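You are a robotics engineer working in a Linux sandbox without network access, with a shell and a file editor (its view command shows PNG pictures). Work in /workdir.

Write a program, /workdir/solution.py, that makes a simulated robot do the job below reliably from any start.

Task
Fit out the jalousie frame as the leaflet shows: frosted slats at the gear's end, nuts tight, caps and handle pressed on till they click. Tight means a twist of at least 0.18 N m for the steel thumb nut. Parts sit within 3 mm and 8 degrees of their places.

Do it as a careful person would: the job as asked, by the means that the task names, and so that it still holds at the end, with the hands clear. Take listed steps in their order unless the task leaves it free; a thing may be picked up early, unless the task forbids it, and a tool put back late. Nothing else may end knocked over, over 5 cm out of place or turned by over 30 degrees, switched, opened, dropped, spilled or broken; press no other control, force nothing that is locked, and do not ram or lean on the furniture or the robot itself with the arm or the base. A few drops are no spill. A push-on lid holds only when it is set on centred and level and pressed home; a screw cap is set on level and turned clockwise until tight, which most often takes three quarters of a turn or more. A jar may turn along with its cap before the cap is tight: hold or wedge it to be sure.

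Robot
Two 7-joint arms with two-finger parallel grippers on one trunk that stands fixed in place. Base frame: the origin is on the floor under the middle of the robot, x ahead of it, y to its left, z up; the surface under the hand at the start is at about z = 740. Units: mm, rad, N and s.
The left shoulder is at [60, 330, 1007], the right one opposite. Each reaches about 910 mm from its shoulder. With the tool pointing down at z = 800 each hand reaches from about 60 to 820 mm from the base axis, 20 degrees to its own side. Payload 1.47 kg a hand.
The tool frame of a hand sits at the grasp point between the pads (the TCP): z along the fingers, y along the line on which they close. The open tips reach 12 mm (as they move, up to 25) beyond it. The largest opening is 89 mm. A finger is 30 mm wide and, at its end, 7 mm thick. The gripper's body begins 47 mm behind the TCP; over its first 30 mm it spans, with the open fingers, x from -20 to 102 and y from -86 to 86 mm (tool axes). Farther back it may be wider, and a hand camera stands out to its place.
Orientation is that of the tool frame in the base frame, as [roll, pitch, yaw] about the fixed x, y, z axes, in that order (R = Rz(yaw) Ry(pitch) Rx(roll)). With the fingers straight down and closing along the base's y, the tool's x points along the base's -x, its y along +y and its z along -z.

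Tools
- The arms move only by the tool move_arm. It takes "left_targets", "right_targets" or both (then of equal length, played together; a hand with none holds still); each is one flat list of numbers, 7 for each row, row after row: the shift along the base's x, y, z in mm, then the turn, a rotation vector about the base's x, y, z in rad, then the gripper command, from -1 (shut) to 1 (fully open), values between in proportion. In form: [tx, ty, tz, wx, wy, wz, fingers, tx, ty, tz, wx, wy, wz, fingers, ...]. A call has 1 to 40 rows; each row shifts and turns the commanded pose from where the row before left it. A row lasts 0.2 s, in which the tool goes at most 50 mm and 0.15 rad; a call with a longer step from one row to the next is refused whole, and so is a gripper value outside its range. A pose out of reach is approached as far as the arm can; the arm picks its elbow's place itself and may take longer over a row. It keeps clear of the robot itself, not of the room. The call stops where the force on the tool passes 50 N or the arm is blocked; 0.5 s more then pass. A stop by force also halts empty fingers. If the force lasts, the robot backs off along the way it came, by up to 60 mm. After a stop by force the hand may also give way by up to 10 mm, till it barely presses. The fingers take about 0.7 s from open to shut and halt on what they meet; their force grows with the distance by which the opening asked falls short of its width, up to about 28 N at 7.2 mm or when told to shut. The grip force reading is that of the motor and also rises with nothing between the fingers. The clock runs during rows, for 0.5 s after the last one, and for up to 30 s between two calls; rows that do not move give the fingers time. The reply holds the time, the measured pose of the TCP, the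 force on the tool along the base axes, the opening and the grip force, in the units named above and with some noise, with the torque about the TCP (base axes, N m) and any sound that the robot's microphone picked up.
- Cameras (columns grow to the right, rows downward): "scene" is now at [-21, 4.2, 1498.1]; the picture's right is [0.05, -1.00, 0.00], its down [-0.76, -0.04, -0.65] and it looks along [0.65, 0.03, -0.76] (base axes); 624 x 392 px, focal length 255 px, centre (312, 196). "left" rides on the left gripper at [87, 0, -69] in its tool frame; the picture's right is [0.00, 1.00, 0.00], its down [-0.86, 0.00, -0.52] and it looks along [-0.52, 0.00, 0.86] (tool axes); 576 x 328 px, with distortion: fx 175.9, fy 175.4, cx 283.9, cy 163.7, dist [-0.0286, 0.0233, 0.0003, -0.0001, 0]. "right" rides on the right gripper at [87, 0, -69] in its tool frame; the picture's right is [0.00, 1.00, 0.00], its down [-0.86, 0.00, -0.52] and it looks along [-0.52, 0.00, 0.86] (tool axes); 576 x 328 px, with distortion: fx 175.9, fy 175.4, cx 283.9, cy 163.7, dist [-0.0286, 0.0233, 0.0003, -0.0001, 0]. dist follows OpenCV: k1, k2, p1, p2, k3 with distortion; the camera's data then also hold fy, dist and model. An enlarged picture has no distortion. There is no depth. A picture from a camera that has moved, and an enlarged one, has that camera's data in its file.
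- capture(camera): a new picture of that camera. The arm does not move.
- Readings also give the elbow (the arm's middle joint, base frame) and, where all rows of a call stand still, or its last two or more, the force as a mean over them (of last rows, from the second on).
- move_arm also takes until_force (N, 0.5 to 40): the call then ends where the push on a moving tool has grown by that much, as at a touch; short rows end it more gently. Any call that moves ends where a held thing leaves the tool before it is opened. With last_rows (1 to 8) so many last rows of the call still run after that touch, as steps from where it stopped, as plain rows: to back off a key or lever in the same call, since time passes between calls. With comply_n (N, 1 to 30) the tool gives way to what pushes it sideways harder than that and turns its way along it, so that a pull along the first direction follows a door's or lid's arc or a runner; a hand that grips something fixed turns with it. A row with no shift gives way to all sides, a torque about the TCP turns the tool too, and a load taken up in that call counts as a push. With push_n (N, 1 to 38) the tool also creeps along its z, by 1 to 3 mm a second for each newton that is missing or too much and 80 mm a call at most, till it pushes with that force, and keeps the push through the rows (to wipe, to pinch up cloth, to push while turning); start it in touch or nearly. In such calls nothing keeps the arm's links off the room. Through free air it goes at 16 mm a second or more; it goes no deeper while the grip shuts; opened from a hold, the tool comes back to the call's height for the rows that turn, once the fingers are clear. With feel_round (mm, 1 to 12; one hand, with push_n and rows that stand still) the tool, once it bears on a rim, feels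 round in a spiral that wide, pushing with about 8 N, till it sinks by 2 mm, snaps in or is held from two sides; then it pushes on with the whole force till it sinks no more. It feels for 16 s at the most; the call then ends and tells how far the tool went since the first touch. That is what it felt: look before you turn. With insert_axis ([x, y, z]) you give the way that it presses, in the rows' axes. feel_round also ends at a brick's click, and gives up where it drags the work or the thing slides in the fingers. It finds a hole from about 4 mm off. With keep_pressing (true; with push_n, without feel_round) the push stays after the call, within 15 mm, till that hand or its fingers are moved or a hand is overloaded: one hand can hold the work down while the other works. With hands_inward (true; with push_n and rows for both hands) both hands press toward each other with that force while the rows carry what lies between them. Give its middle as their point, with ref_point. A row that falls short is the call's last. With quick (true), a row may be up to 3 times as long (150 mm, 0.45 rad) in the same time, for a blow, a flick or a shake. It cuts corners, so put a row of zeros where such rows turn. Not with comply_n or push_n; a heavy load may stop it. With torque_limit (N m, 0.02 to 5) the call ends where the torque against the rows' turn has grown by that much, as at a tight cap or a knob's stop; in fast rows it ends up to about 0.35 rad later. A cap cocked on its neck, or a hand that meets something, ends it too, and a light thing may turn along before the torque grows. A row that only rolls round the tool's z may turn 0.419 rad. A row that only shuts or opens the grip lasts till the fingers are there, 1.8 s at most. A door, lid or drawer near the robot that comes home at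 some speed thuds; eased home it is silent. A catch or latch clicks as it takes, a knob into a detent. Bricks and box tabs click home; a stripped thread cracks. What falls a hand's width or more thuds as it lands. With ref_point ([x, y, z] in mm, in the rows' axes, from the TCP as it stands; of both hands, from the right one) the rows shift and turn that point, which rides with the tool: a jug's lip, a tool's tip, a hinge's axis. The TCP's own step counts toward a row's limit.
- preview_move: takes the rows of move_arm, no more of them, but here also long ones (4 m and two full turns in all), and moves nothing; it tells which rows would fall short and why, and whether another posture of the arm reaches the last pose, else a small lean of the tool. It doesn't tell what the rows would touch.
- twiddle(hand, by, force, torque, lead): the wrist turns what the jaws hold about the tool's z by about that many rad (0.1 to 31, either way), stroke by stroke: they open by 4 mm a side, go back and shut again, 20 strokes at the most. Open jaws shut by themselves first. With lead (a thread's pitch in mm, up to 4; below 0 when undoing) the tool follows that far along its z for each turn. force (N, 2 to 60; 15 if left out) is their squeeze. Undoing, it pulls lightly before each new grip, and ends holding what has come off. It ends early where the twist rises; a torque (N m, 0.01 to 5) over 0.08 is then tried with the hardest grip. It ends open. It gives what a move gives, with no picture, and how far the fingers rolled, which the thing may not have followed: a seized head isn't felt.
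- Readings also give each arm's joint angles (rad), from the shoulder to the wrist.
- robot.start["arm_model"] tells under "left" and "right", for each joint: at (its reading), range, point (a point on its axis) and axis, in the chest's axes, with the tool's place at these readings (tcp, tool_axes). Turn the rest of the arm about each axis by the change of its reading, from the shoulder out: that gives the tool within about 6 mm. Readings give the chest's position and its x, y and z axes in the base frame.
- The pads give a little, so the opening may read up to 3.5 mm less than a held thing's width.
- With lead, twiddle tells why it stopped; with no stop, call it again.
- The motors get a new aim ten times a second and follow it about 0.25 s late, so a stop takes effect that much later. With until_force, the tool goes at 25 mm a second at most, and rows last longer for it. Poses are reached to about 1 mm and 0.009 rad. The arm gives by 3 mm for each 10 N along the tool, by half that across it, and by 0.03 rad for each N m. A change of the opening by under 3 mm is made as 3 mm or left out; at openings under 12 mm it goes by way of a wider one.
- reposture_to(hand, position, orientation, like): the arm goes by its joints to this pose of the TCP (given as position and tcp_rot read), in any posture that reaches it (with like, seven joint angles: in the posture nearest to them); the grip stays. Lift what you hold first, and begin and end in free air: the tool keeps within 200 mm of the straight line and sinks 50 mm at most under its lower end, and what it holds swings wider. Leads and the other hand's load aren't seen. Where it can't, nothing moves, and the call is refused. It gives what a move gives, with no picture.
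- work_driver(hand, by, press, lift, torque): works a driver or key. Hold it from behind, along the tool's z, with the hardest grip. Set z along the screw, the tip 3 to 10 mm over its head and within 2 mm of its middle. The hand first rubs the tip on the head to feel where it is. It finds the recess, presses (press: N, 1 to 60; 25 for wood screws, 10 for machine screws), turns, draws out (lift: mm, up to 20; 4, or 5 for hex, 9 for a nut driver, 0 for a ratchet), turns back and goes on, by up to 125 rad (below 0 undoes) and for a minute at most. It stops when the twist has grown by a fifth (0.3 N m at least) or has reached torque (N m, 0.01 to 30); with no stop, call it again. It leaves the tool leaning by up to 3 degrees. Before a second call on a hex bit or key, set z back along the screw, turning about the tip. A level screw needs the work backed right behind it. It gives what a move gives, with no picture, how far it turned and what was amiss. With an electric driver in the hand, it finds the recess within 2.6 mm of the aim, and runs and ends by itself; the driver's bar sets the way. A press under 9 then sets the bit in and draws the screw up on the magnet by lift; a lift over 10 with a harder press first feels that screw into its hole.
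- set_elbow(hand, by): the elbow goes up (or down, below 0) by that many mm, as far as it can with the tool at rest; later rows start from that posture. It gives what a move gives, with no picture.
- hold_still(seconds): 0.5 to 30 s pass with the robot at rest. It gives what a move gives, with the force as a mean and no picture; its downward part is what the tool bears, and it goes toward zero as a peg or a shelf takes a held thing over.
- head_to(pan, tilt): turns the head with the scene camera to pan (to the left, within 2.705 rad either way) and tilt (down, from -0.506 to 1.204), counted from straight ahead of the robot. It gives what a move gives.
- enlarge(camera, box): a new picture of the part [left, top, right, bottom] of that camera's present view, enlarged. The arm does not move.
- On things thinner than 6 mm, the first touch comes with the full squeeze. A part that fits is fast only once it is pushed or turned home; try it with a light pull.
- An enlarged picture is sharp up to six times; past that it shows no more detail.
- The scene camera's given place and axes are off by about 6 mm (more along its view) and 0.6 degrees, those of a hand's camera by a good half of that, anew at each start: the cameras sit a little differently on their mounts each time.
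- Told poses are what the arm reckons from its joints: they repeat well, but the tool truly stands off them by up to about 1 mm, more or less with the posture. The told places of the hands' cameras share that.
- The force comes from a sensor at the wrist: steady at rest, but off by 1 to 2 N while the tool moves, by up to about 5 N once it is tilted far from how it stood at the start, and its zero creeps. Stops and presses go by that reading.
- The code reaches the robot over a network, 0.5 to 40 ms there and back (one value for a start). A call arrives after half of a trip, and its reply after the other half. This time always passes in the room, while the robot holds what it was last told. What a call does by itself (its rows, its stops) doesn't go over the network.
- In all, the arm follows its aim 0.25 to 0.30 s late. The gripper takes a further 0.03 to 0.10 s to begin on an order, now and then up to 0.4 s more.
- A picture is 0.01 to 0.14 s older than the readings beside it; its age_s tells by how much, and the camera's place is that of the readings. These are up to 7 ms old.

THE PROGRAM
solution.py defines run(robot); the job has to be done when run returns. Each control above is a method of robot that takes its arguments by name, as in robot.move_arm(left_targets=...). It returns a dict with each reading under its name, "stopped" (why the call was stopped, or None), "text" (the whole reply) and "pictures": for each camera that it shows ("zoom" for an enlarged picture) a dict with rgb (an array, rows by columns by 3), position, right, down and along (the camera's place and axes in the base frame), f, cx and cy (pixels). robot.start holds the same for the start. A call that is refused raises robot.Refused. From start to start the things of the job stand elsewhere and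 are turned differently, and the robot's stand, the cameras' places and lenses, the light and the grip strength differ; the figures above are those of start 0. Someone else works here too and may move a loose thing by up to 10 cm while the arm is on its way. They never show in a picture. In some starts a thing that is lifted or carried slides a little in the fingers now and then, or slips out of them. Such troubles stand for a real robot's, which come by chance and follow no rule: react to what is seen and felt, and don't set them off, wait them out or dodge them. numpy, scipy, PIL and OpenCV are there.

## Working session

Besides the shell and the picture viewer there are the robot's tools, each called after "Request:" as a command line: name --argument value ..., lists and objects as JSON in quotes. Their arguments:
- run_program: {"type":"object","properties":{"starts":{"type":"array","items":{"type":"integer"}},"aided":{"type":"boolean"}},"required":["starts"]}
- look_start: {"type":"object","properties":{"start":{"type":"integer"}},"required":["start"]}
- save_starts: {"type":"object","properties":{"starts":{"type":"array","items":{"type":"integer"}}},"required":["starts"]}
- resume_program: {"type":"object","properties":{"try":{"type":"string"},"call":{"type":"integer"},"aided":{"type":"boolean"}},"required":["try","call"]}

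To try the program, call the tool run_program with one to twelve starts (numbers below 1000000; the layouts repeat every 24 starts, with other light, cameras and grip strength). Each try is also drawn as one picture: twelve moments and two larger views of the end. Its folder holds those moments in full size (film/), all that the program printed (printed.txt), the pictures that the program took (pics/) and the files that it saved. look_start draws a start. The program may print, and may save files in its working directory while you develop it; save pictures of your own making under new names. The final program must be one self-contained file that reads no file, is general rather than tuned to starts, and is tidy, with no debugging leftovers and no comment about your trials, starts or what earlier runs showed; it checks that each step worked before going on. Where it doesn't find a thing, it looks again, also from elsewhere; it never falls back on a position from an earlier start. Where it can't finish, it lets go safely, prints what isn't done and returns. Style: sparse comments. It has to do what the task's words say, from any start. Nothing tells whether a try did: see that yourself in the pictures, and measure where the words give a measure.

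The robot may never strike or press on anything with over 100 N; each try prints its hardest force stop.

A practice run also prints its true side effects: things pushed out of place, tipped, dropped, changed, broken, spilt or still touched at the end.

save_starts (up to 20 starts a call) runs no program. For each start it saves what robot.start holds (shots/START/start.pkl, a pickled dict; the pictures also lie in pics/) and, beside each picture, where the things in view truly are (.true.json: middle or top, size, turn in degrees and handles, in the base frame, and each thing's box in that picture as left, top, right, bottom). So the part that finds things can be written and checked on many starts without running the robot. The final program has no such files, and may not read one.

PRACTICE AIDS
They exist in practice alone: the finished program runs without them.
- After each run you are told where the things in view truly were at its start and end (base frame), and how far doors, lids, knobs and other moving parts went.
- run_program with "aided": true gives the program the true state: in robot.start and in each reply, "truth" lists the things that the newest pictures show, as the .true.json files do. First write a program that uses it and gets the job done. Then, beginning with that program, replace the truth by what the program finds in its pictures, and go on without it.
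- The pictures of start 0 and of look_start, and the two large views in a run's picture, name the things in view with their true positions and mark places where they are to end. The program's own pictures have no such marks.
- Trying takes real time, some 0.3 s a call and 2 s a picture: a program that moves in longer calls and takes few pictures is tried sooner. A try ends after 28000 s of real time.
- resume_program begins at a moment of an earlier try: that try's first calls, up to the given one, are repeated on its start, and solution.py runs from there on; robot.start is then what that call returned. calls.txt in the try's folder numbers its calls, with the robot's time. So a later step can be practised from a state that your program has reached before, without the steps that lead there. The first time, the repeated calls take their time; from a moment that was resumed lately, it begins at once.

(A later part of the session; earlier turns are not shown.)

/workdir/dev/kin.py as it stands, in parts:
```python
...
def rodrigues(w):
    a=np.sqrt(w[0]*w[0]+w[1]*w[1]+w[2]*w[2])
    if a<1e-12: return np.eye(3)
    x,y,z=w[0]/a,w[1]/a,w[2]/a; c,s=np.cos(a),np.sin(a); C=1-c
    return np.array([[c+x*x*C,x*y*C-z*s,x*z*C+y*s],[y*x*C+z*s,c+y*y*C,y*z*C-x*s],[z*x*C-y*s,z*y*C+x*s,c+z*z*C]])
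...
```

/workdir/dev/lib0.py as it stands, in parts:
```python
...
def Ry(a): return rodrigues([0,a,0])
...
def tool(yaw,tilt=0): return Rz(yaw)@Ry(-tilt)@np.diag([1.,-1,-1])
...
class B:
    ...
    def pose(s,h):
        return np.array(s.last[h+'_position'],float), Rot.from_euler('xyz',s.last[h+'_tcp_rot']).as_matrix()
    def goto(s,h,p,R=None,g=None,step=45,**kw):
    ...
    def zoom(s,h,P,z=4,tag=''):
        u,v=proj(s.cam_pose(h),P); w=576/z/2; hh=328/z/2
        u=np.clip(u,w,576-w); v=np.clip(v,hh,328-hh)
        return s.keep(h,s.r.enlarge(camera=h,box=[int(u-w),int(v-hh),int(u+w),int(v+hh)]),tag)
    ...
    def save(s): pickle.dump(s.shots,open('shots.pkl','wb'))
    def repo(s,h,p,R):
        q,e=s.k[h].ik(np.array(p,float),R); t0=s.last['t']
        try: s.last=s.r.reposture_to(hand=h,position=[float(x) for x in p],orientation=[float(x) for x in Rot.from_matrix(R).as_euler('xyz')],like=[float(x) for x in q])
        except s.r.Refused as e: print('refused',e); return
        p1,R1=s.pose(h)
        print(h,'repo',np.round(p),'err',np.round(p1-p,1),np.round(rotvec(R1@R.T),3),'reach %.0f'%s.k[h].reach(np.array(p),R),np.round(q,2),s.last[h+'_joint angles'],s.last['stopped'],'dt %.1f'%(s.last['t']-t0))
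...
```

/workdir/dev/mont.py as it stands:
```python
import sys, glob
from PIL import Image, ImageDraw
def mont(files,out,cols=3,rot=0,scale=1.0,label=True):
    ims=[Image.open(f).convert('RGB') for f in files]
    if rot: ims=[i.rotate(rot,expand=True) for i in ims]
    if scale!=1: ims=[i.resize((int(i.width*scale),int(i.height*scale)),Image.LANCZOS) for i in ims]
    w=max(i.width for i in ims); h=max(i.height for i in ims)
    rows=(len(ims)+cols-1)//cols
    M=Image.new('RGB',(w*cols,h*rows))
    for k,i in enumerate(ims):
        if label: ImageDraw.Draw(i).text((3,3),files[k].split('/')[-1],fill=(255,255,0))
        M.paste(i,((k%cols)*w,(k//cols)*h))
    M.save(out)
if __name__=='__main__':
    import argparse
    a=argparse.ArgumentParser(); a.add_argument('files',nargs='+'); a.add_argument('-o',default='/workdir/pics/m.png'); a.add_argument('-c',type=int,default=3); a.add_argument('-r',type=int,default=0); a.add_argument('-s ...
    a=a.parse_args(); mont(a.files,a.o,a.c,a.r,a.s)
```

```bash
cd /workdir; cat > dev/vis.py <<'EOF'
import numpy as np, cv2
from scipy.spatial.transform import Rotation as Rot
from kin import rodrigues, rotvec
EX,EY,EZ=np.eye(3)
def unit(v): return v/np.linalg.norm(v,axis=-1,keepdims=True)
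def across(a):
    u=unit(np.cross(a,EX if abs(a[0])<0.9 else EY)); return u,np.cross(a,u)
class Shape:
    def __init__(s,step=1.5):
        s.step=step; s.P=np.zeros((0,3)); s.T=np.zeros((0,3)); s.boxes=[]; s.rods=[]; s.bores=[]
    def add(s,P,T): s.P=np.vstack([s.P,P]); s.T=np.vstack([s.T,np.broadcast_to(T,P.shape)])
    def spread(s,a,b):
        n=int(np.linalg.norm(b-a)/s.step+0.737)
        return a+np.outer((np.arange(n)+0.5)/max(n,1),b-a)
    def line(s,a,b):
        a,b=np.array(a,float),np.array(b,float); s.add(s.spread(a,b),unit(b-a))
    def ring(s,c,r,axis=EZ):
        n=max(12,int(2*np.pi*r/s.step+0.737)); t=np.arange(n)*2*np.pi/n; u,v=across(axis)
        s.add(np.array(c)+r*(np.outer(np.cos(t),u)+np.outer(np.sin(t),v)),np.outer(-np.sin(t),u)+np.outer(np.cos(t),v))
    def box(s,lo,hi,edges='all'):
        lo,hi=np.minimum(lo,hi).astype(float),np.maximum(lo,hi).astype(float)
        s.boxes.append((lo,hi))
        if edges=='none': return
        for k in range(3):
            for i in (lo,hi):
                for j in (lo,hi):
                    a=lo.copy(); a[(k+1)%3]=i[(k+1)%3]; a[(k+2)%3]=j[(k+2)%3]; b=a.copy(); b[k]=hi[k]
                    if edges=='all' or b[2]==hi[2] and (edges=='upper' or a[2]==hi[2]): s.line(a,b)
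    def rod(s,x,y,z0,z1,r,rims=(0,1)):
        s.rods.append((x,y,z0,z1,r))
        for k in rims: s.ring([x,y,(z0,z1)[k]],r)
    def hidden(s,P,eye,skin=0.12):
        d=eye-P; d=np.where(np.abs(d)<1e-9,1e-9,d); out=np.zeros(len(P),bool)
        for lo,hi in s.boxes:
            a,b=(lo+skin-P)/d,(hi-skin-P)/d
            out|=np.maximum(np.minimum(a,b).max(1),0)<np.minimum(np.maximum(a,b).min(1),1)
        A=d[:,0]**2+d[:,1]**2
        for x,y,z0,z1,r in s.rods:
            px,py=P[:,0]-x,P[:,1]-y; B=px*d[:,0]+py*d[:,1]
            w=np.sqrt(np.maximum(B*B-A*(px*px+py*py-(r-skin)**2),0))
            a,b=(z0+skin-P[:,2])/d[:,2],(z1-skin-P[:,2])/d[:,2]
            out|=np.maximum(np.maximum((-B-w)/A,np.minimum(a,b)),0)<np.minimum(np.minimum((w-B)/A,np.maximum(a,b)),1)
        return out
    def outline(s,eye):
        P,T=[s.P],[s.T]
        for x,y,z0,z1,r in s.rods:
            e=eye[:2]-(x,y); L=max(np.hypot(*e),1e-6); e=e/L; c=min(r/L,1); n=np.array([-e[1],e[0]])*np.sqrt(1-c*c)
            for sg in (-1,1):
                q=(x,y)+r*(c*e+sg*n); P.append(s.spread(np.r_[q,z0],np.r_[q,z1])); T.append(np.broadcast_to(EZ,P[-1].shape))
        return np.vstack(P),np.vstack(T)
class Photo:
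    def __init__(s,pic,blur=1.0):
        s.rgb=pic['rgb']; s.f=pic['f']; s.c=np.array([pic['cx'],pic['cy']],float); s.size=np.array(s.rgb.shape[1::-1])
        s.R0=Rot.from_matrix(np.c_[pic['right'],pic['down'],pic['along']]).as_matrix(); s.p0=np.array(pic['position'],float)
        s.correct(np.zeros(6))
        im=cv2.GaussianBlur(np.sqrt(s.rgb.astype(np.float32)+8)*24,(0,0),blur)
        s.gx=cv2.Sobel(im,-1,1,0,scale=1/8); s.gy=cv2.Sobel(im,-1,0,1,scale=1/8)
    def correct(s,d):
        s.p=s.p0+s.R0@d[:3]; s.R=s.R0@rodrigues(d[3:6])
    def project(s,P):
        q=(P-s.p)@s.R; return s.c+s.f*q[...,:2]/np.maximum(q[...,2:],1)
    def inside(s,uv,m=3): return ((uv>m)&(uv<s.size-1-m)).all(-1)
    def normals(s,P,T):
        uv=s.project(P); t=s.project(P+0.01*T)-uv; L=np.linalg.norm(t,axis=1); t=t/np.maximum(L,1e-9)[:,None]
        return uv,np.c_[-t[:,1],t[:,0]],L*100
    def seek(s,uv,n,reach,floor=1.2):
        k=np.arange(-int(reach)-1,int(reach)+2); g=0; t=np.c_[n[:,1],-n[:,0]]
        for o in (-2,0,2):
            m=((uv+o*t)[:,None]+k[None,:,None]*n[:,None]).astype(np.float32)
            g=g+cv2.remap(s.gx,m,None,cv2.INTER_LINEAR)*n[:,None,:1]+cv2.remap(s.gy,m,None,cv2.INTER_LINEAR)*n[:,None,1:]
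        g=np.sqrt((g*g).mean(2))/3
        mid=g[:,1:-1]; peak=(mid>=g[:,:-2])&(mid>g[:,2:])&(mid>floor)
        worth=peak*mid/(mid+3*floor)*np.exp(-0.5*(k[1:-1]/(0.7*reach))**2)
        j=worth.argmax(1); i=np.arange(len(j)); a,b,c=g[i,j],g[i,j+1],g[i,j+2]
        return k[j+1]+np.clip(0.5*(a-c)/np.minimum(a-2*b+c,-1e-6),-.5,.5),np.where(worth[i,j]>0,b/(b+3*floor),0)
def draw(ph,uv,off=None,n=None,w=None,scale=2):
    im=cv2.resize(np.ascontiguousarray(ph.rgb),None,fx=scale,fy=scale,interpolation=cv2.INTER_CUBIC)
    for i,(u,v) in enumerate(uv):
        col=(0,255,0) if w is None or w[i]>0.2 else (255,0,0)
        cv2.circle(im,(int(((u+.5)*scale-.5)*8),int(((v+.5)*scale-.5)*8)),6,col,-1,cv2.LINE_AA,3)
    return im
def grid(ims,cols,out):
    from PIL import Image
    h=max(i.shape[0] for i in ims); w=max(i.shape[1] for i in ims); rows=(len(ims)+cols-1)//cols
    M=np.zeros((h*rows,w*cols,3),np.uint8)
    for k,i in enumerate(ims): M[k//cols*h:k//cols*h+i.shape[0],k%cols*w:k%cols*w+i.shape[1]]=i
    Image.fromarray(M).save(out)
EOF
cat > dev/dimfit.py <<'EOF'
from vis import *
def fingers(width):
    s=Shape()
    for sg in(-1,1): s.box([-17,sg*(width/2-2),-60],[17,sg*(width/2+22),16],'none')
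    return s
def dimfit(shots,build,par,sig,reaches=(14,10,8,6,4,3,3,2,2,2),floor=1.2,verbose=True):
    """build(par)->list of (shape,R,t); par includes cam corrections 'left0'.. """
    names=[k for k in par if sig.get(k,sig['*'])>0]; x0=dict(par); par=dict(par)
    S=np.array([sig.get(k,sig['*']) for k in names])
    phs=[Photo(s) for s in shots]
    def setcam(par):
        for ph,s in zip(phs,shots):
            h=s['hand']; ph.correct(np.array([par.get(f'{h}{i}',0) for i in range(6)])*[1,1,1,.001,.001,.001])
            ph.f=s['f']*(1+par.get(h+'f',0)/1000); ph.c=np.array([s['cx'],s['cy']])+par.get('pp',0)
            ph.p=ph.p+[par.get(f"v{s.get('vid')}_{i}",0) for i in range(3)]
    def pts(bodies,ph):
        P=[];T=[]
        for sh,R,t in bodies:
            p,tt=sh.outline((ph.p-t)@R); P.append(p@R.T+t); T.append(tt@R.T)
        return np.vstack(P),np.vstack(T)
    for reach in reaches:
        setcam(par); bodies=build(par); data=[]
        for ph,s in zip(phs,shots):
            P,T=pts(bodies,ph); uv,n,L=ph.normals(P,T)
            idx=np.flatnonzero(ph.inside(uv,5)&(L>0.25*ph.f/np.linalg.norm(P-ph.p,axis=1)))
            for sh,R,t in bodies+[(fingers(s['width']),s['pose'][1],s['pose'][0])]:
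                idx=idx[~sh.hidden((P[idx]-t)@R,(ph.p-t)@R)]
            if len(idx)==0: data.append((idx,uv[idx],n[idx],np.zeros(0),np.zeros(0))); continue
            off,w=ph.seek(uv[idx],n[idx],reach,floor); w=w/(1+(off/(0.3*reach))**2)
            data.append((idx,uv[idx],n[idx],off,w))
        J=[]
        for k in names:
            q=dict(par); q[k]+=1e-3; setcam(q); b=build(q) if not k.startswith(('left','right','v','pp')) else bodies
            J.append(np.concatenate([((ph.project(pts(b,ph)[0][d[0]])-d[1])*d[2]).sum(1)*1e3 for ph,d in zip(phs,data)]))
        J=np.array(J).T; off=np.concatenate([d[3] for d in data]); w=np.concatenate([d[4] for d in data])*0.1
        H=J.T@(J*w[:,None])+np.diag(1/S**2); g=J.T@(w*off)+np.array([x0[k]-par[k] for k in names])/S**2
        dx=np.linalg.solve(H,g)
        for k,d in zip(names,dx): par[k]+=d
        if verbose: print(reach,len(off),'rms %.2f'%np.sqrt((w*off**2).sum()/w.sum()),'good %.2f'%((w>0.02)&(abs(off)<1)).mean())
    sd=np.sqrt(np.diag(np.linalg.inv(H)))
    print(', '.join(f'{k}={par[k]:.2f}({e:.2f})' for k,e in zip(names,sd)))
    return par,[draw(ph,d[1],w=d[4]) for ph,d in zip(phs,data)]
EOF
cat > dev/fit_frame.py <<'EOF'
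import pickle,sys
from dimfit import *
shots=[s for s in pickle.load(open('/workdir/runs/006_start0/shots.pkl','rb')) if s['tag']=='frame']
keys=[]
for s in shots:
    k=(s['hand'],tuple(s['pose'][0]))
    if k not in keys: keys.append(k)
    s['vid']=keys.index(k)
def build(p):
    class N: pass
    n=N(); n.__dict__=p; s=Shape(3)
    for sy in(-1,1):
        s.box([-n.L,sy*n.ji,0],[n.L,sy*n.jo,n.jh],'upper')
        s.box([sy*n.ri,-n.ji,0],[sy*n.L,n.ji,n.rh],'top')
        for sx in(-1,1):
            s.box([sx*n.L,sy*n.cy-n.cw,0],[sx*n.cx,sy*n.cy+n.cw,n.ch],'top'); s.ring([sx*n.sx,sy*n.cy,n.sh],n.sr)
        s.step=1
        for i in(-1.5,-.5,.5,1.5):
            x=i*n.pitch
            s.rod(x,sy*n.py,n.jh,(n.pl if abs(i)>1 else n.ps)-1,n.pr,(0,)); s.ring([x,sy*n.py,(n.pl if abs(i)>1 else n.ps)],n.pt)
            s.box([x-n.kw,sy*n.ki,0],[x+n.kw,sy*n.ji,n.kh-0.5],'none')
            for sx in(-1,1): s.line([x+sx*n.kw,sy*n.ki,n.kh],[x+sx*n.kw,sy*n.ko,n.kh]); s.line([x+sx*n.kb,sy*n.ki,10],[x+sx*n.kb,sy*n.ki,60])
        s.step=3
    s.box([n.g0,-n.jo,0],[n.g1,-n.gy,n.gh],'upper')
    s.step=1
    s.ring([n.hx,-n.hy,n.gh],n.hr)
    for sx in(-1,1): s.rod(n.hx+sx*n.sd,-n.hy,n.gh,n.st-1,n.str,(0,)); s.ring([n.hx+sx*n.sd,-n.hy,n.st],n.stt)
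    return [(s,rodrigues([0,0,n.yaw/1000]),np.array([n.x,n.y,740]))]
par=dict(x=656,y=75,yaw=0,L=140,ji=124,jo=158.5,jh=38,ri=122,rh=30,cy=80,cw=22,cx=160,ch=16,sx=150,sh=17,sr=3.5,pitch=60,py=145,pl=60,ps=50,pr=3,pt=2.4,kw=7,ki=100,ko=122,kh=80,kb=6,g0=-140,g1=-32,gy=224,gh=19,hx=-86,hy=199.5,hr=4.5,sd=40,st=38,str=3,stt=2.5,pp=0)
sig={'*':3,'yaw':10,'pp':0.5}
for h in('left','right'):
    for i in range(6): par[f'{h}{i}']=0; sig[f'{h}{i}']=3 if i<3 else 6
    par[h+'f']=0
for v in range(len(keys)):
    for i in range(3): par[f'v{v}_{i}']=0; sig[f'v{v}_{i}']=0.3
par,ims=dimfit(shots,build,par,sig)
pickle.dump(par,open('frame_par.pkl','wb'))
grid([ims[i] for i in(1,4,6,16,19,39)],2,'/workdir/pics/m.png')
EOF
cd dev; time python3 fit_frame.py
```

```text
14 36305 rms 3.03 good 0.17
10 34709 rms 1.99 good 0.31
8 34528 rms 1.57 good 0.40
6 35410 rms 1.22 good 0.46
4 35907 rms 0.93 good 0.54
3 36031 rms 0.77 good 0.57
3 36208 rms 0.74 good 0.58
2 36341 rms 0.57 good 0.58
2 36384 rms 0.56 good 0.60
2 36399 rms 0.55 good 0.61
x=654.49(0.19), y=74.57(0.17), yaw=0.49(2.09), L=138.76(0.59), ji=124.21(0.53), jo=158.50(0.68), jh=39.14(0.60), ri=121.49(0.52), rh=28.32(0.62), cy=79.58(0.36), cw=24.47(0.18), cx=156.61(0.69), ch=16.13(0.67), sx=147.89(0.67), sh=18.88(0.76), sr=2.81(0.15), pitch=59.52(0.25), py=144.21(0.62), pl=60.63(0.63), ps=52.00(0.63), pr=2.59(0.00), pt=1.83(0.08), kw=6.00(0.06), ki=102.16(0.44), ko=122.00(3.00), kh=72.35(0.61), kb=4.67(0.07), g0=-138.81(0.60), g1=-30.01(0.20), gy=223.86(0.97), gh=19.30(0.65), hx=-84.17(0.37), hy=198.60(0.85), hr=4.41(0.15), sd=39.97(0.19), st=38.97(0.71), str=0.99(0.08), stt=1.88(0.15), pp=-0.46(0.07), left0=1.03(0.44), left1=-3.45(0.38), left2=-1.70(1.50), left3=-1.09(0.78), left4=1.04(1.11), left5=-1.74(1.92), leftf=-0.34(2.05),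 right0=2.52(0.41), right1=0.69(0.35), right2=0.36(1.47), right3=2.91(0.64), right4=-0.92(1.04), right5=-3.66(1.93), rightf=2.34(1.95), v0_0=-0.15(0.24), v0_1=-0.36(0.23), v0_2=-0.17(0.21), v1_0=-0.05(0.22), v1_1=-0.30(0.23), v1_2=0.20(0.19), v2_0=0.04(0.22), v2_1=-0.16(0.23), v2_2=-0.13(0.20), v3_0=0.20(0.24), v3_1=0.45(0.23), v3_2=0.16(0.22), v4_0=0.05(0.23), v4_1=0.54(0.23), v4_2=0.45(0.20), v5_0=-0.08(0.22), v5_1=-0.16(0.24), v5_2=-0.49(0.22)
real	0m22.407s
user	0m23.011s
sys	0m0.608s
```

View /workdir/pics/m.png

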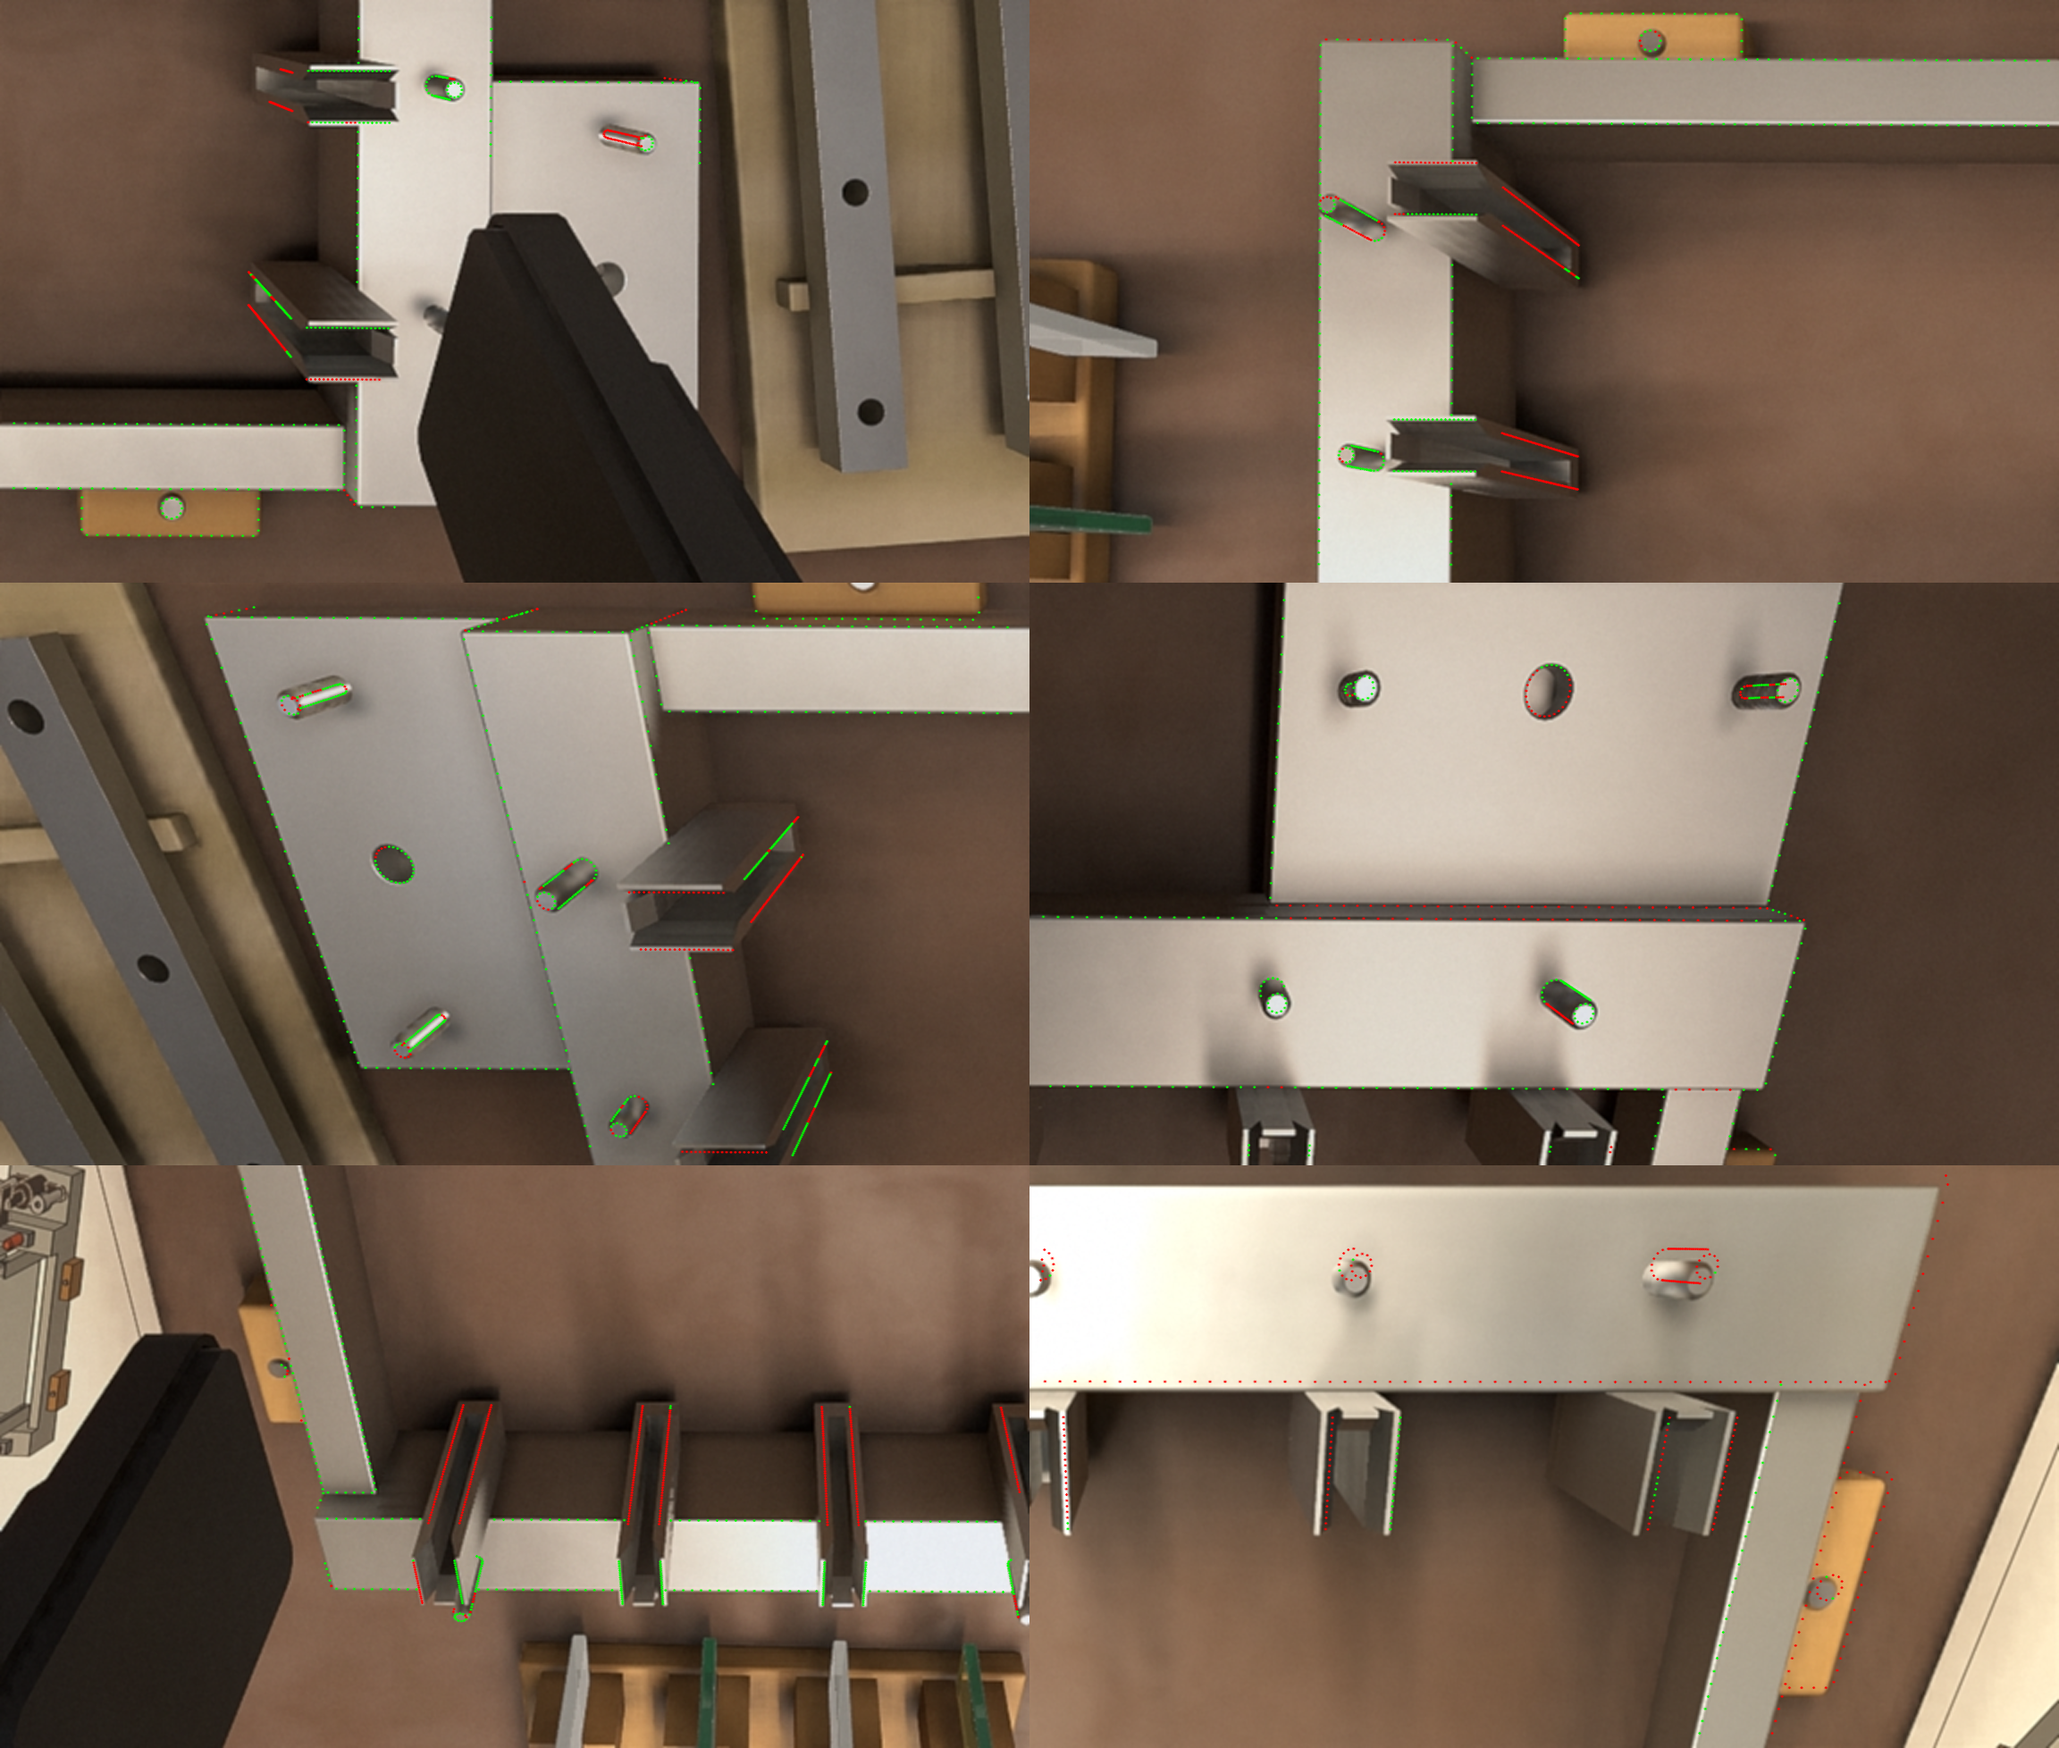

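```bash
cd /workdir/dev; sed -i "s/s.c=np.array(\[pic\['cx'\],pic\['cy'\]\],float)/s.c=np.array([pic['cx'],pic['cy']],float)-0.5/" vis.py; sed -i "s/ph.c=np.array(\[s\['cx'\],s\['cy'\]\])+/ph.c=np.array([s['cx'],s['cy']])-0.5+/" dimfit.py
python3 - <<'EOF'
import re
t=open('fit_frame.py').read()
t=t[:t.index('par,ims=dimfit')]+'''
par.update(L=140,ji=125,jo=160,jh=38,ri=122,rh=27,cy=80,cw=25,cx=158,ch=15,sx=149,sh=17,sr=3,py=145,pl=60,ps=51,pt=2,ki=103,kh=72,kw=6,kb=6,g0=-140,g1=-30,gy=225,gh=18,hx=-85,hy=200,st=38,stt=2,x=654.5)
s0={k:(v if k.startswith(('left','right')) else 0) for k,v in sig.items()}; s0.update(x=5,y=5,yaw=10); s0['*']=0
par,ims=dimfit([s for s in shots if s['f']<400],build,par,s0,(8,8,6,4,3,2))
sig.update(pitch=0,pr=0,str=0,leftf=0,rightf=0,pp=0)
par,ims=dimfit(shots,build,par,sig,(4,3,3,2,2,2))
pickle.dump(par,open('frame_par.pkl','wb'))
grid([ims[i] for i in(4,39)],2,'/workdir/pics/m.png')
'''
open('fit_frame.py','w').write(t)
EOF
python3 fit_frame.py
```

```text
8 18004 rms 1.75 good 0.27
8 17885 rms 1.35 good 0.48
6 17960 rms 1.02 good 0.57
4 17945 rms 0.78 good 0.66
3 18002 rms 0.66 good 0.69
2 18007 rms 0.54 good 0.67
x=654.52(0.10), y=74.73(0.08), yaw=-2.28(3.04), left0=0.77(0.70), left1=-3.63(0.48), left2=-3.61(0.18), left3=-0.12(1.42), left4=2.41(1.93), left5=1.62(2.82), right0=1.86(0.67), right1=-0.46(0.46), right2=-0.56(0.17), right3=0.66(1.35), right4=0.50(1.89), right5=-0.96(2.83)
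4 37031 rms 0.87 good 0.58
3 36931 rms 0.64 good 0.67
3 36863 rms 0.58 good 0.72
2 36888 rms 0.44 good 0.73
2 36889 rms 0.41 good 0.76
2 36668 rms 0.39 good 0.79
x=654.08(0.18), y=74.65(0.13), yaw=1.76(1.75), L=139.69(0.07), ji=125.07(0.08), jo=159.55(0.09), jh=39.57(0.57), ri=122.29(0.07), rh=28.77(0.58), cy=80.03(0.12), cw=24.61(0.13), cx=157.64(0.17), ch=16.63(0.62), sx=148.91(0.23), sh=19.32(0.71), sr=2.83(0.13), py=145.01(0.08), pl=61.22(0.61), ps=52.63(0.61), pt=1.82(0.07), kw=5.82(0.03), ki=103.93(0.06), ko=122.00(3.00), kh=71.86(0.58), kb=7.04(0.04), g0=-139.75(0.12), g1=-30.19(0.13), gy=225.33(0.21), gh=19.51(0.60), hx=-85.06(0.09), hy=200.18(0.15), hr=4.49(0.13), sd=39.96(0.08), st=39.60(0.67), stt=1.72(0.14), left0=0.56(0.36), left1=-4.78(0.32), left2=-5.03(0.57), left3=-3.76(0.50), left4=2.62(0.87), left5=-2.34(1.61), right0=2.26(0.36), right1=0.81(0.32), right2=-1.55(0.57), right3=3.01(0.52), right4=0.15(0.89), right5=-4.38(1.62), v0_0=-0.48(0.24), v0_1=-0.29(0.23), v0_2=-0.21(0.20), v1_0=-0.27(0.22), v1_1=-0.57(0.23), v1_2=0.07(0.19), v2_0=-0.29(0.21), v2_1=-0.25(0.22), v2_2=-0.12(0.20), v3_0=0.25(0.24), v3_1=0.55(0.23), v3_2=0.00(0.20), v4_0=0.50(0.22), v4_1=0.25(0.23), v4_2=0.14(0.19), v5_0=0.30(0.21), v5_1=0.30(0.22), v5_2=-0.01(0.19)
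```

```bash
cd /workdir/dev; cat >> vis.py <<'EOF'
def Rz(a): return rodrigues([0,0,a])
def flatten(ph,z,lo,hi,res):
    X,Y=np.meshgrid(np.arange(lo[0],hi[0],res),np.arange(lo[1],hi[1],res),indexing='ij')
    uv=ph.project(np.dstack([X,Y,np.full_like(X,z)]))
    px=ph.f*res/np.linalg.norm(ph.p-np.r_[(np.array(lo)+hi)/2,z])
    im=cv2.GaussianBlur(ph.rgb.astype(np.float32),(0,0),max(0.4*px,0.3))
    return cv2.remap(im,uv.astype(np.float32),None,cv2.INTER_LINEAR,borderMode=cv2.BORDER_REPLICATE),ph.inside(uv,2)
def directions(im,valid,knee=2.0,spread=1.0):
    im=np.sqrt(im+8)*24; im=cv2.GaussianBlur(im,(0,0),0.6)-cv2.GaussianBlur(im,(0,0),3)
    a,b=cv2.Sobel(im,-1,0,1,scale=1/8),cv2.Sobel(im,-1,1,0,scale=1/8)
    m=(a*a+b*b).mean(2); F=np.dstack([(a*a-b*b).mean(2),(2*a*b).mean(2)])
    F*=(valid*(m>0.6*cv2.dilate(m,np.ones((3,3))))/(m+knee*knee))[...,None]
    return cv2.GaussianBlur(F.astype(np.float32),(0,0),spread)*spread*1.5
def stencil(ph,shape,R,t,z,res,half):
    eye=(ph.p-t)@R; P,T=shape.outline(eye); k=~shape.hidden(P,eye); P,T=P[k]@R.T+t,T[k]@R.T
    flat=lambda P:(ph.p+(P-ph.p)*((z-ph.p[2])/(P[:,2]-ph.p[2]))[:,None])[:,:2]
    q=flat(P); d=(flat(P+0.01*T)-q)*100; L=np.linalg.norm(d,axis=1)+1e-6
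    ij=np.clip(np.round((q-t[:2])/res).astype(int)+half,0,2*half)
    S=np.zeros((2*half+1,2*half+1,2),np.float32)
    np.add.at(S,(ij[:,0],ij[:,1]),np.c_[d[:,1]**2-d[:,0]**2,-2*d[:,0]*d[:,1]]/L[:,None]/L.sum())
    return S
def frame_shape(step=3):
    s=Shape(step)
    for sy in(-1,1):
        s.box([-139.8,sy*125,0],[139.8,sy*159.7,40],'upper'); s.box([sy*122.2,-125,0],[sy*139.8,125,29.2],'top')
        for sx in(-1,1): s.box([sx*139.8,sy*55.4,0],[sx*157.7,sy*104.6,17],'top')
        for x in(-90,-30,30,90): s.box([x-7,sy*104,0],[x+7,sy*125,72],'none')
    s.box([-139.8,-159.7,0],[-30.2,-225,20],'upper')
    return s
EOF
cat > t_frame0.py <<'EOF'
import pickle
from vis import *
sh=frame_shape(4)
for s in range(20):
    d=pickle.load(open(f'/workdir/shots/{s}/start.pkl','rb')); ph=Photo(d['pictures']['scene'])
    res=3; half=100; c=np.array([660,50]); lo=c-150-half*res; hi=c+150+half*res
    F=directions(*flatten(ph,775,lo,hi,res),knee=3); best=[]
    for yaw in np.arange(-30,31,1.5):
        S=stencil(ph,sh,Rz(np.radians(yaw)),np.r_[c,740.],775,res,half)
        M=cv2.matchTemplate(F,S,cv2.TM_CCORR); i=np.unravel_index(M.argmax(),M.shape)
        best.append((round(float(M.max()),2),yaw,*(lo+(np.array(i)+half)*res)))
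    print(s,*max(best),'|',sorted(best)[len(best)//2][0])
EOF
time python3 t_frame0.py
```

```text
0 0.37 0.0 654 74 | 0.16
1 0.42 0.0 690 29 | 0.17
2 0.41 0.0 666 77 | 0.16
3 0.45 0.0 648 -28 | 0.16
4 0.48 0.0 648 -22 | 0.16
5 0.43 0.0 669 65 | 0.17
6 0.43 0.0 654 38 | 0.16
7 0.52 0.0 663 74 | 0.19
8 0.52 0.0 654 65 | 0.16
9 0.41 0.0 651 -22 | 0.14
10 0.41 0.0 660 32 | 0.17
11 0.46 0.0 648 71 | 0.16
12 0.45 1.5 651 83 | 0.15
13 0.52 0.0 693 137 | 0.16
14 0.37 0.0 666 80 | 0.14
15 0.44 0.0 663 128 | 0.15
16 0.46 0.0 642 83 | 0.18
17 0.5 0.0 660 173 | 0.17
18 0.4 0.0 651 77 | 0.13
19 0.41 0.0 696 77 | 0.16
real	0m6.112s
user	0m6.105s
sys	0m0.113s
```

```bash
cd /workdir; cat dev/kin.py dev/lib0.py > solution.py; cat >> solution.py <<'EOF'
def run(robot):
    b=B(robot)
    b.repo('left',[400,400,1050],tool(0,0))
    b.repo('right',[400,-400,1050],tool(0,0))
    C=np.array([400,0,900.])
    for yaw in (0,90):
        b.repo('right',[380,-230,930],tool(90*D,60*D))
        b.repo('left',[380,120,880],tool(yaw*D,0))
        b.goto('right',[380,-190,830],tool(90*D,60*D)@Ry(50*D))
        for g in (1,-0.3,-0.9):
            b.last=robot.move_arm(left_targets=[0,0,0,0,0,0,g]*5); b.g['left']=g
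            print(b.last['left_gripper_width'],b.pose('left'))
            r=b.zoom('right',[380,120,960],1.5,'grip'); r['other']=b.pose('left'); r['ow']=b.last['left_gripper_width']
            r=b.zoom('right',[380,120,900],4,'grip'); r['other']=b.pose('left'); r['ow']=b.last['left_gripper_width']
            if yaw==0: b.zoom('left',[380,120,880],1.8,'own')
    b.repo('right',[400,-400,1050],tool(0,0))
    b.repo('left',[350,120,800],tool(0,0))
    for g in (1,0.5,0,-0.4,-0.6,-0.8,-1):
        b.goto('left',[350,120,775],tool(0,0),g=g); b.last=robot.move_arm(left_targets=[0,0,0,0,0,0,g]*4)
        b.last=robot.move_arm(left_targets=[0,0,-2,0,0,0,g]*20,until_force=3)
        print('touch',g,b.last['left_gripper_width'],b.last['left_position'],b.last['left_ft_force'],b.last['stopped'])
        b.goto('left',[350,120,780],tool(0,0))
    b.save()
EOF
```

```text
(no output)
```

Request:
run_program --starts '[0]'

```text
start 0: the program ran to its end; ended at 79 s after 59 calls; force stops 1, the hardest at 50 N; side effects: none; picture: runs/007_start0/film.png
truly, at the start (base frame, mm): frosted glass slat middle [623.0, 419.0, 789.0], turned -92.0 degrees; frosted glass slat middle [723.0, 416.0, 789.0], turned -92.0 degrees; green glass slat middle [573.0, 420.0, 789.0], turned -92.0 degrees; green glass slat middle [673.0, 418.0, 789.0], turned -92.0 degrees; link bar middle [625.0, -187.0, 760.0], turned -86.0 degrees; link bar middle [629.0, -239.0, 760.0], turned -86.0 degrees; worm spindle middle [726.0, -412.0, 768.0], turned -57.0 degrees; gear housing middle [794.0, -238.0, 758.0], turned -139.0 degrees; keeper cap middle [555.0, -296.0, 758.0], turned -86.0 degrees; keeper cap middle [513.0, -299.0, 758.0], turned -86.0 degrees; keeper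 cap middle [651.0, -465.0, 749.0], turned 167.0 degrees; keeper cap middle [487.0, -453.0, 749.0], turned -136.0 degrees; steel thumb nut middle [598.0, -293.0, 765.0], turned -86.0 degrees; steel thumb nut middle [695.0, -326.0, 760.0], turned -20.0 degrees; tee handle middle [894.0, -311.0, 750.0], turned 169.0 degrees
truly, at the end (base frame, mm): frosted glass slat middle [623.0, 419.0, 789.0], turned -92.0 degrees; frosted glass slat middle [723.0, 416.0, 789.0], turned -92.0 degrees; green glass slat middle [573.0, 420.0, 789.0], turned -92.0 degrees; green glass slat middle [673.0, 418.0, 789.0], turned -92.0 degrees; link bar middle [625.0, -187.0, 760.0], turned -86.0 degrees; link bar middle [629.0, -239.0, 760.0], turned -86.0 degrees; worm spindle middle [726.0, -412.0, 768.0], turned -57.0 degrees; gear housing middle [794.0, -238.0, 758.0], turned -139.0 degrees; keeper cap middle [555.0, -296.0, 758.0], turned -86.0 degrees; keeper cap middle [513.0, -299.0, 758.0], turned -86.0 degrees; keeper cap middle [651.0, -465.0, 749.0], turned 167.0 degrees; keeper cap middle [487.0, -453.0, 749.0], turned -136.0 degrees; steel thumb nut middle [598.0, -293.0, 765.0], turned -86.0 degrees; steel thumb nut middle [695.0, -326.0, 760.0], turned -20.0 degrees; tee handle middle [894.0, -311.0, 750.0], turned 169.0 degrees; fittings board middle [631.0, -265.0, 751.0], turned -86.0 degrees
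h as was asked; the commanded pose now lies on the row's line, as far along as the tool got
left goto [350. 120. 780.] err [ 0.2  0.6 -0.4] [-0.002  0.004  0.005] reach 283 [0.63 0.02 0.   2.65 0.   0.46 0.63] [0.6, 0.026, 0.024, 2.653, 0.005, 0.464, 0.625] None
left goto [350. 120. 775.] err [-0.1 -0.5  0.7] [-0.001 -0.003 -0.002] reach 282 [0.63 0.04 0.   2.65 0.   0.45 0.63] [0.602, 0.038, 0.026, 2.656, -0.007, 0.443, 0.632] None
touch -0.4 26.8 [350.1, 119.8, 765.2] [-0.1, 0.0, 0.3] stopped in row 7 (left hand): the force on the tool changed by as much as was asked; the commanded pose now lies on the row's line, as far along as the tool got
left goto [350. 120. 780.] err [-0.6  0.4  0.1] [-0.001 -0.003 -0.003] reach 283 [0.63 0.02 0.   2.65 0.   0.46 0.63] [0.599, 0.021, 0.028, 2.66, -0.007, 0.459, 0.63] None
left goto [350. 120. 775.] err [ 0.5  0.7 -0.2] [ 0.    -0.004  0.005] reach 282 [0.63 0.04 0.   2.65 0.   0.45 0.63] [0.597, 0.042, 0.028, 2.656, -0.009, 0.44, 0.639] None
touch -0.6 18.0 [350.7, 119.7, 765.3] [0.2, 0.1, 0.7] stopped in row 7 (left hand): the force on the tool changed by as much as was asked; the commanded pose now lies on the row's line, as far along as the tool got
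left goto [350. 120. 780.] err [-0.8  0.4 -0.2] [ 0.001  0.005 -0.004] reach 283 [0.63 0.02 0.   2.65 0.   0.46 0.63] [0.593, 0.024, 0.033, 2.655, 0.003, 0.466, 0.618] None
left goto [350. 120. 775.] err [0.2 0.3 0.5] [-0.     0.005  0.006] reach 282 [0.63 0.04 0.   2.65 0.   0.45 0.63] [0.592, 0.042, 0.031, 2.651, 0.003, 0.452, 0.627] None
touch -0.8 8.0 [350.6, 119.9, 765.1] [-0.1, 0.3, 0.3] stopped in row 7 (left hand): the force on the tool changed by as much as was asked; the commanded pose now lies on the row's line, as far along as the tool got
left goto [350. 120. 780.] err [-0.6  0.1  0. ] [ 0.    -0.003 -0.003] reach 283 [0.63 0.02 0.   2.65 0.   0.46 0.63] [0.593, 0.023, 0.035, 2.658, -0.009, 0.459, 0.634] None
left goto [350. 120. 775.] err [ 0.3 -0.6 -0.1] [ 0.    -0.003 -0.003] reach 282 [0.63 0.04 0.   2.65 0.   0.45 0.63] [0.592, 0.044, 0.035, 2.655, -0.01, 0.442, 0.634] None
touch -1 0.0 [350.7, 119.3, 764.5] [0.2, 0.0, 0.0] stopped in row 7 (left hand): the force on the tool changed by as much as was asked; the commanded pose now lies on the row's line, as far along as the tool got
left goto [350. 120. 780.] err [-0.4  0.1  0. ] [0.001 0.004 0.005] reach 283 [0.63 0.02 0.   2.65 0.   0.46 0.63] [0.588, 0.026, 0.038, 2.653, 0.003, 0.466, 0.628] None
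```

```bash
cd /workdir; grep "touch\|^right\|refus" runs/007_start0/printed.txt | cut -c1-250; f=(runs/007_start0/pics/*zoom.png); python3 dev/mont.py ${f[0]} ${f[1]} ${f[2]} ${f[6]} ${f[4]} ${f[5]} ${f[9]} ${f[10]} ${f[14]} -c 3 -o pics/m.png
```

```text
right repo [ 400 -400 1050] err [-0.1 -0.1  0.3] [-0.002  0.002  0.003] reach 397 [-0.2  -0.45  0.    2.23  0.    1.36 -0.2 ] [-0.202, -0.45, 0.0, 2.234, -0.002, 1.358, -0.206] None dt 3.6
right repo [ 380 -230  930] err [ 0.2 -0.1 -0.1] [ 0.002  0.002 -0.001] reach 273 [-0.28 -0.19 -0.03  2.6   1.    1.37 -2.43] [-0.227, -0.19, -0.077, 2.595, 0.993, 1.365, -2.423] None dt 3.3
right goto [ 380. -190.  830.] err [-1.1 -5.1 11.7] [-0.099 -0.005 -0.001] reach 356 [-0.51  0.87  0.14  2.27  1.17  1.83 -3.09] [-0.456, 0.733, 0.079, 2.339, 1.19, 1.799, -3.06] stopped in row 7 (right hand): the force on the tool passed its limit a
right repo [ 380 -230  930] err [-0.5  0.3 -0.2] [-0.    -0.002 -0.002] reach 273 [-0.28 -0.19 -0.03  2.6   1.    1.37 -2.43] [-0.325, -0.194, 0.019, 2.599, 1.005, 1.375, -2.431] None dt 2.0
right goto [ 380. -190.  830.] err [-1.1 -5.  12.8] [-0.096 -0.006  0.004] reach 356 [-0.51  0.87  0.14  2.27  1.17  1.83 -3.09] [-0.454, 0.735, 0.077, 2.337, 1.187, 1.805, -3.058] stopped in row 7 (right hand): the arm was blocked (hand on something
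right repo [ 400 -400 1050] err [-0.1 -0.2  0.3] [ 0.004  0.001 -0.002] reach 397 [-0.2  -0.45  0.    2.23  0.    1.36 -0.2 ] [-0.201, -0.449, -0.003, 2.232, 0.002, 1.36, -0.202] None dt 4.1
touch 1 88.8 [349.3, 120.4, 752.4] [0.2, 0.0, 0.5] stopped in row 13 (left hand): the force on the tool changed by as much as was asked; the commanded pose now lies on the row's line, as far along as the tool got
touch 0.5 67.2 [350.7, 120.0, 759.6] [0.1, 0.5, 0.6] stopped in row 10 (left hand): the force on the tool changed by as much as was asked; the commanded pose now lies on the row's line, as far along as the tool got
touch 0 44.8 [350.1, 119.5, 763.7] [-0.1, 0.2, 0.2] stopped in row 8 (left hand): the force on the tool changed by as much as was asked; the commanded pose now lies on the row's line, as far along as the tool got
touch -0.4 26.8 [350.1, 119.8, 765.2] [-0.1, 0.0, 0.3] stopped in row 7 (left hand): the force on the tool changed by as much as was asked; the commanded pose now lies on the row's line, as far along as the tool got
touch -0.6 18.0 [350.7, 119.7, 765.3] [0.2, 0.1, 0.7] stopped in row 7 (left hand): the force on the tool changed by as much as was asked; the commanded pose now lies on the row's line, as far along as the tool got
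touch -0.8 8.0 [350.6, 119.9, 765.1] [-0.1, 0.3, 0.3] stopped in row 7 (left hand): the force on the tool changed by as much as was asked; the commanded pose now lies on the row's line, as far along as the tool got
touch -1 0.0 [350.7, 119.3, 764.5] [0.2, 0.0, 0.0] stopped in row 7 (left hand): the force on the tool changed by as much as was asked; the commanded pose now lies on the row's line, as far along as the tool got
```

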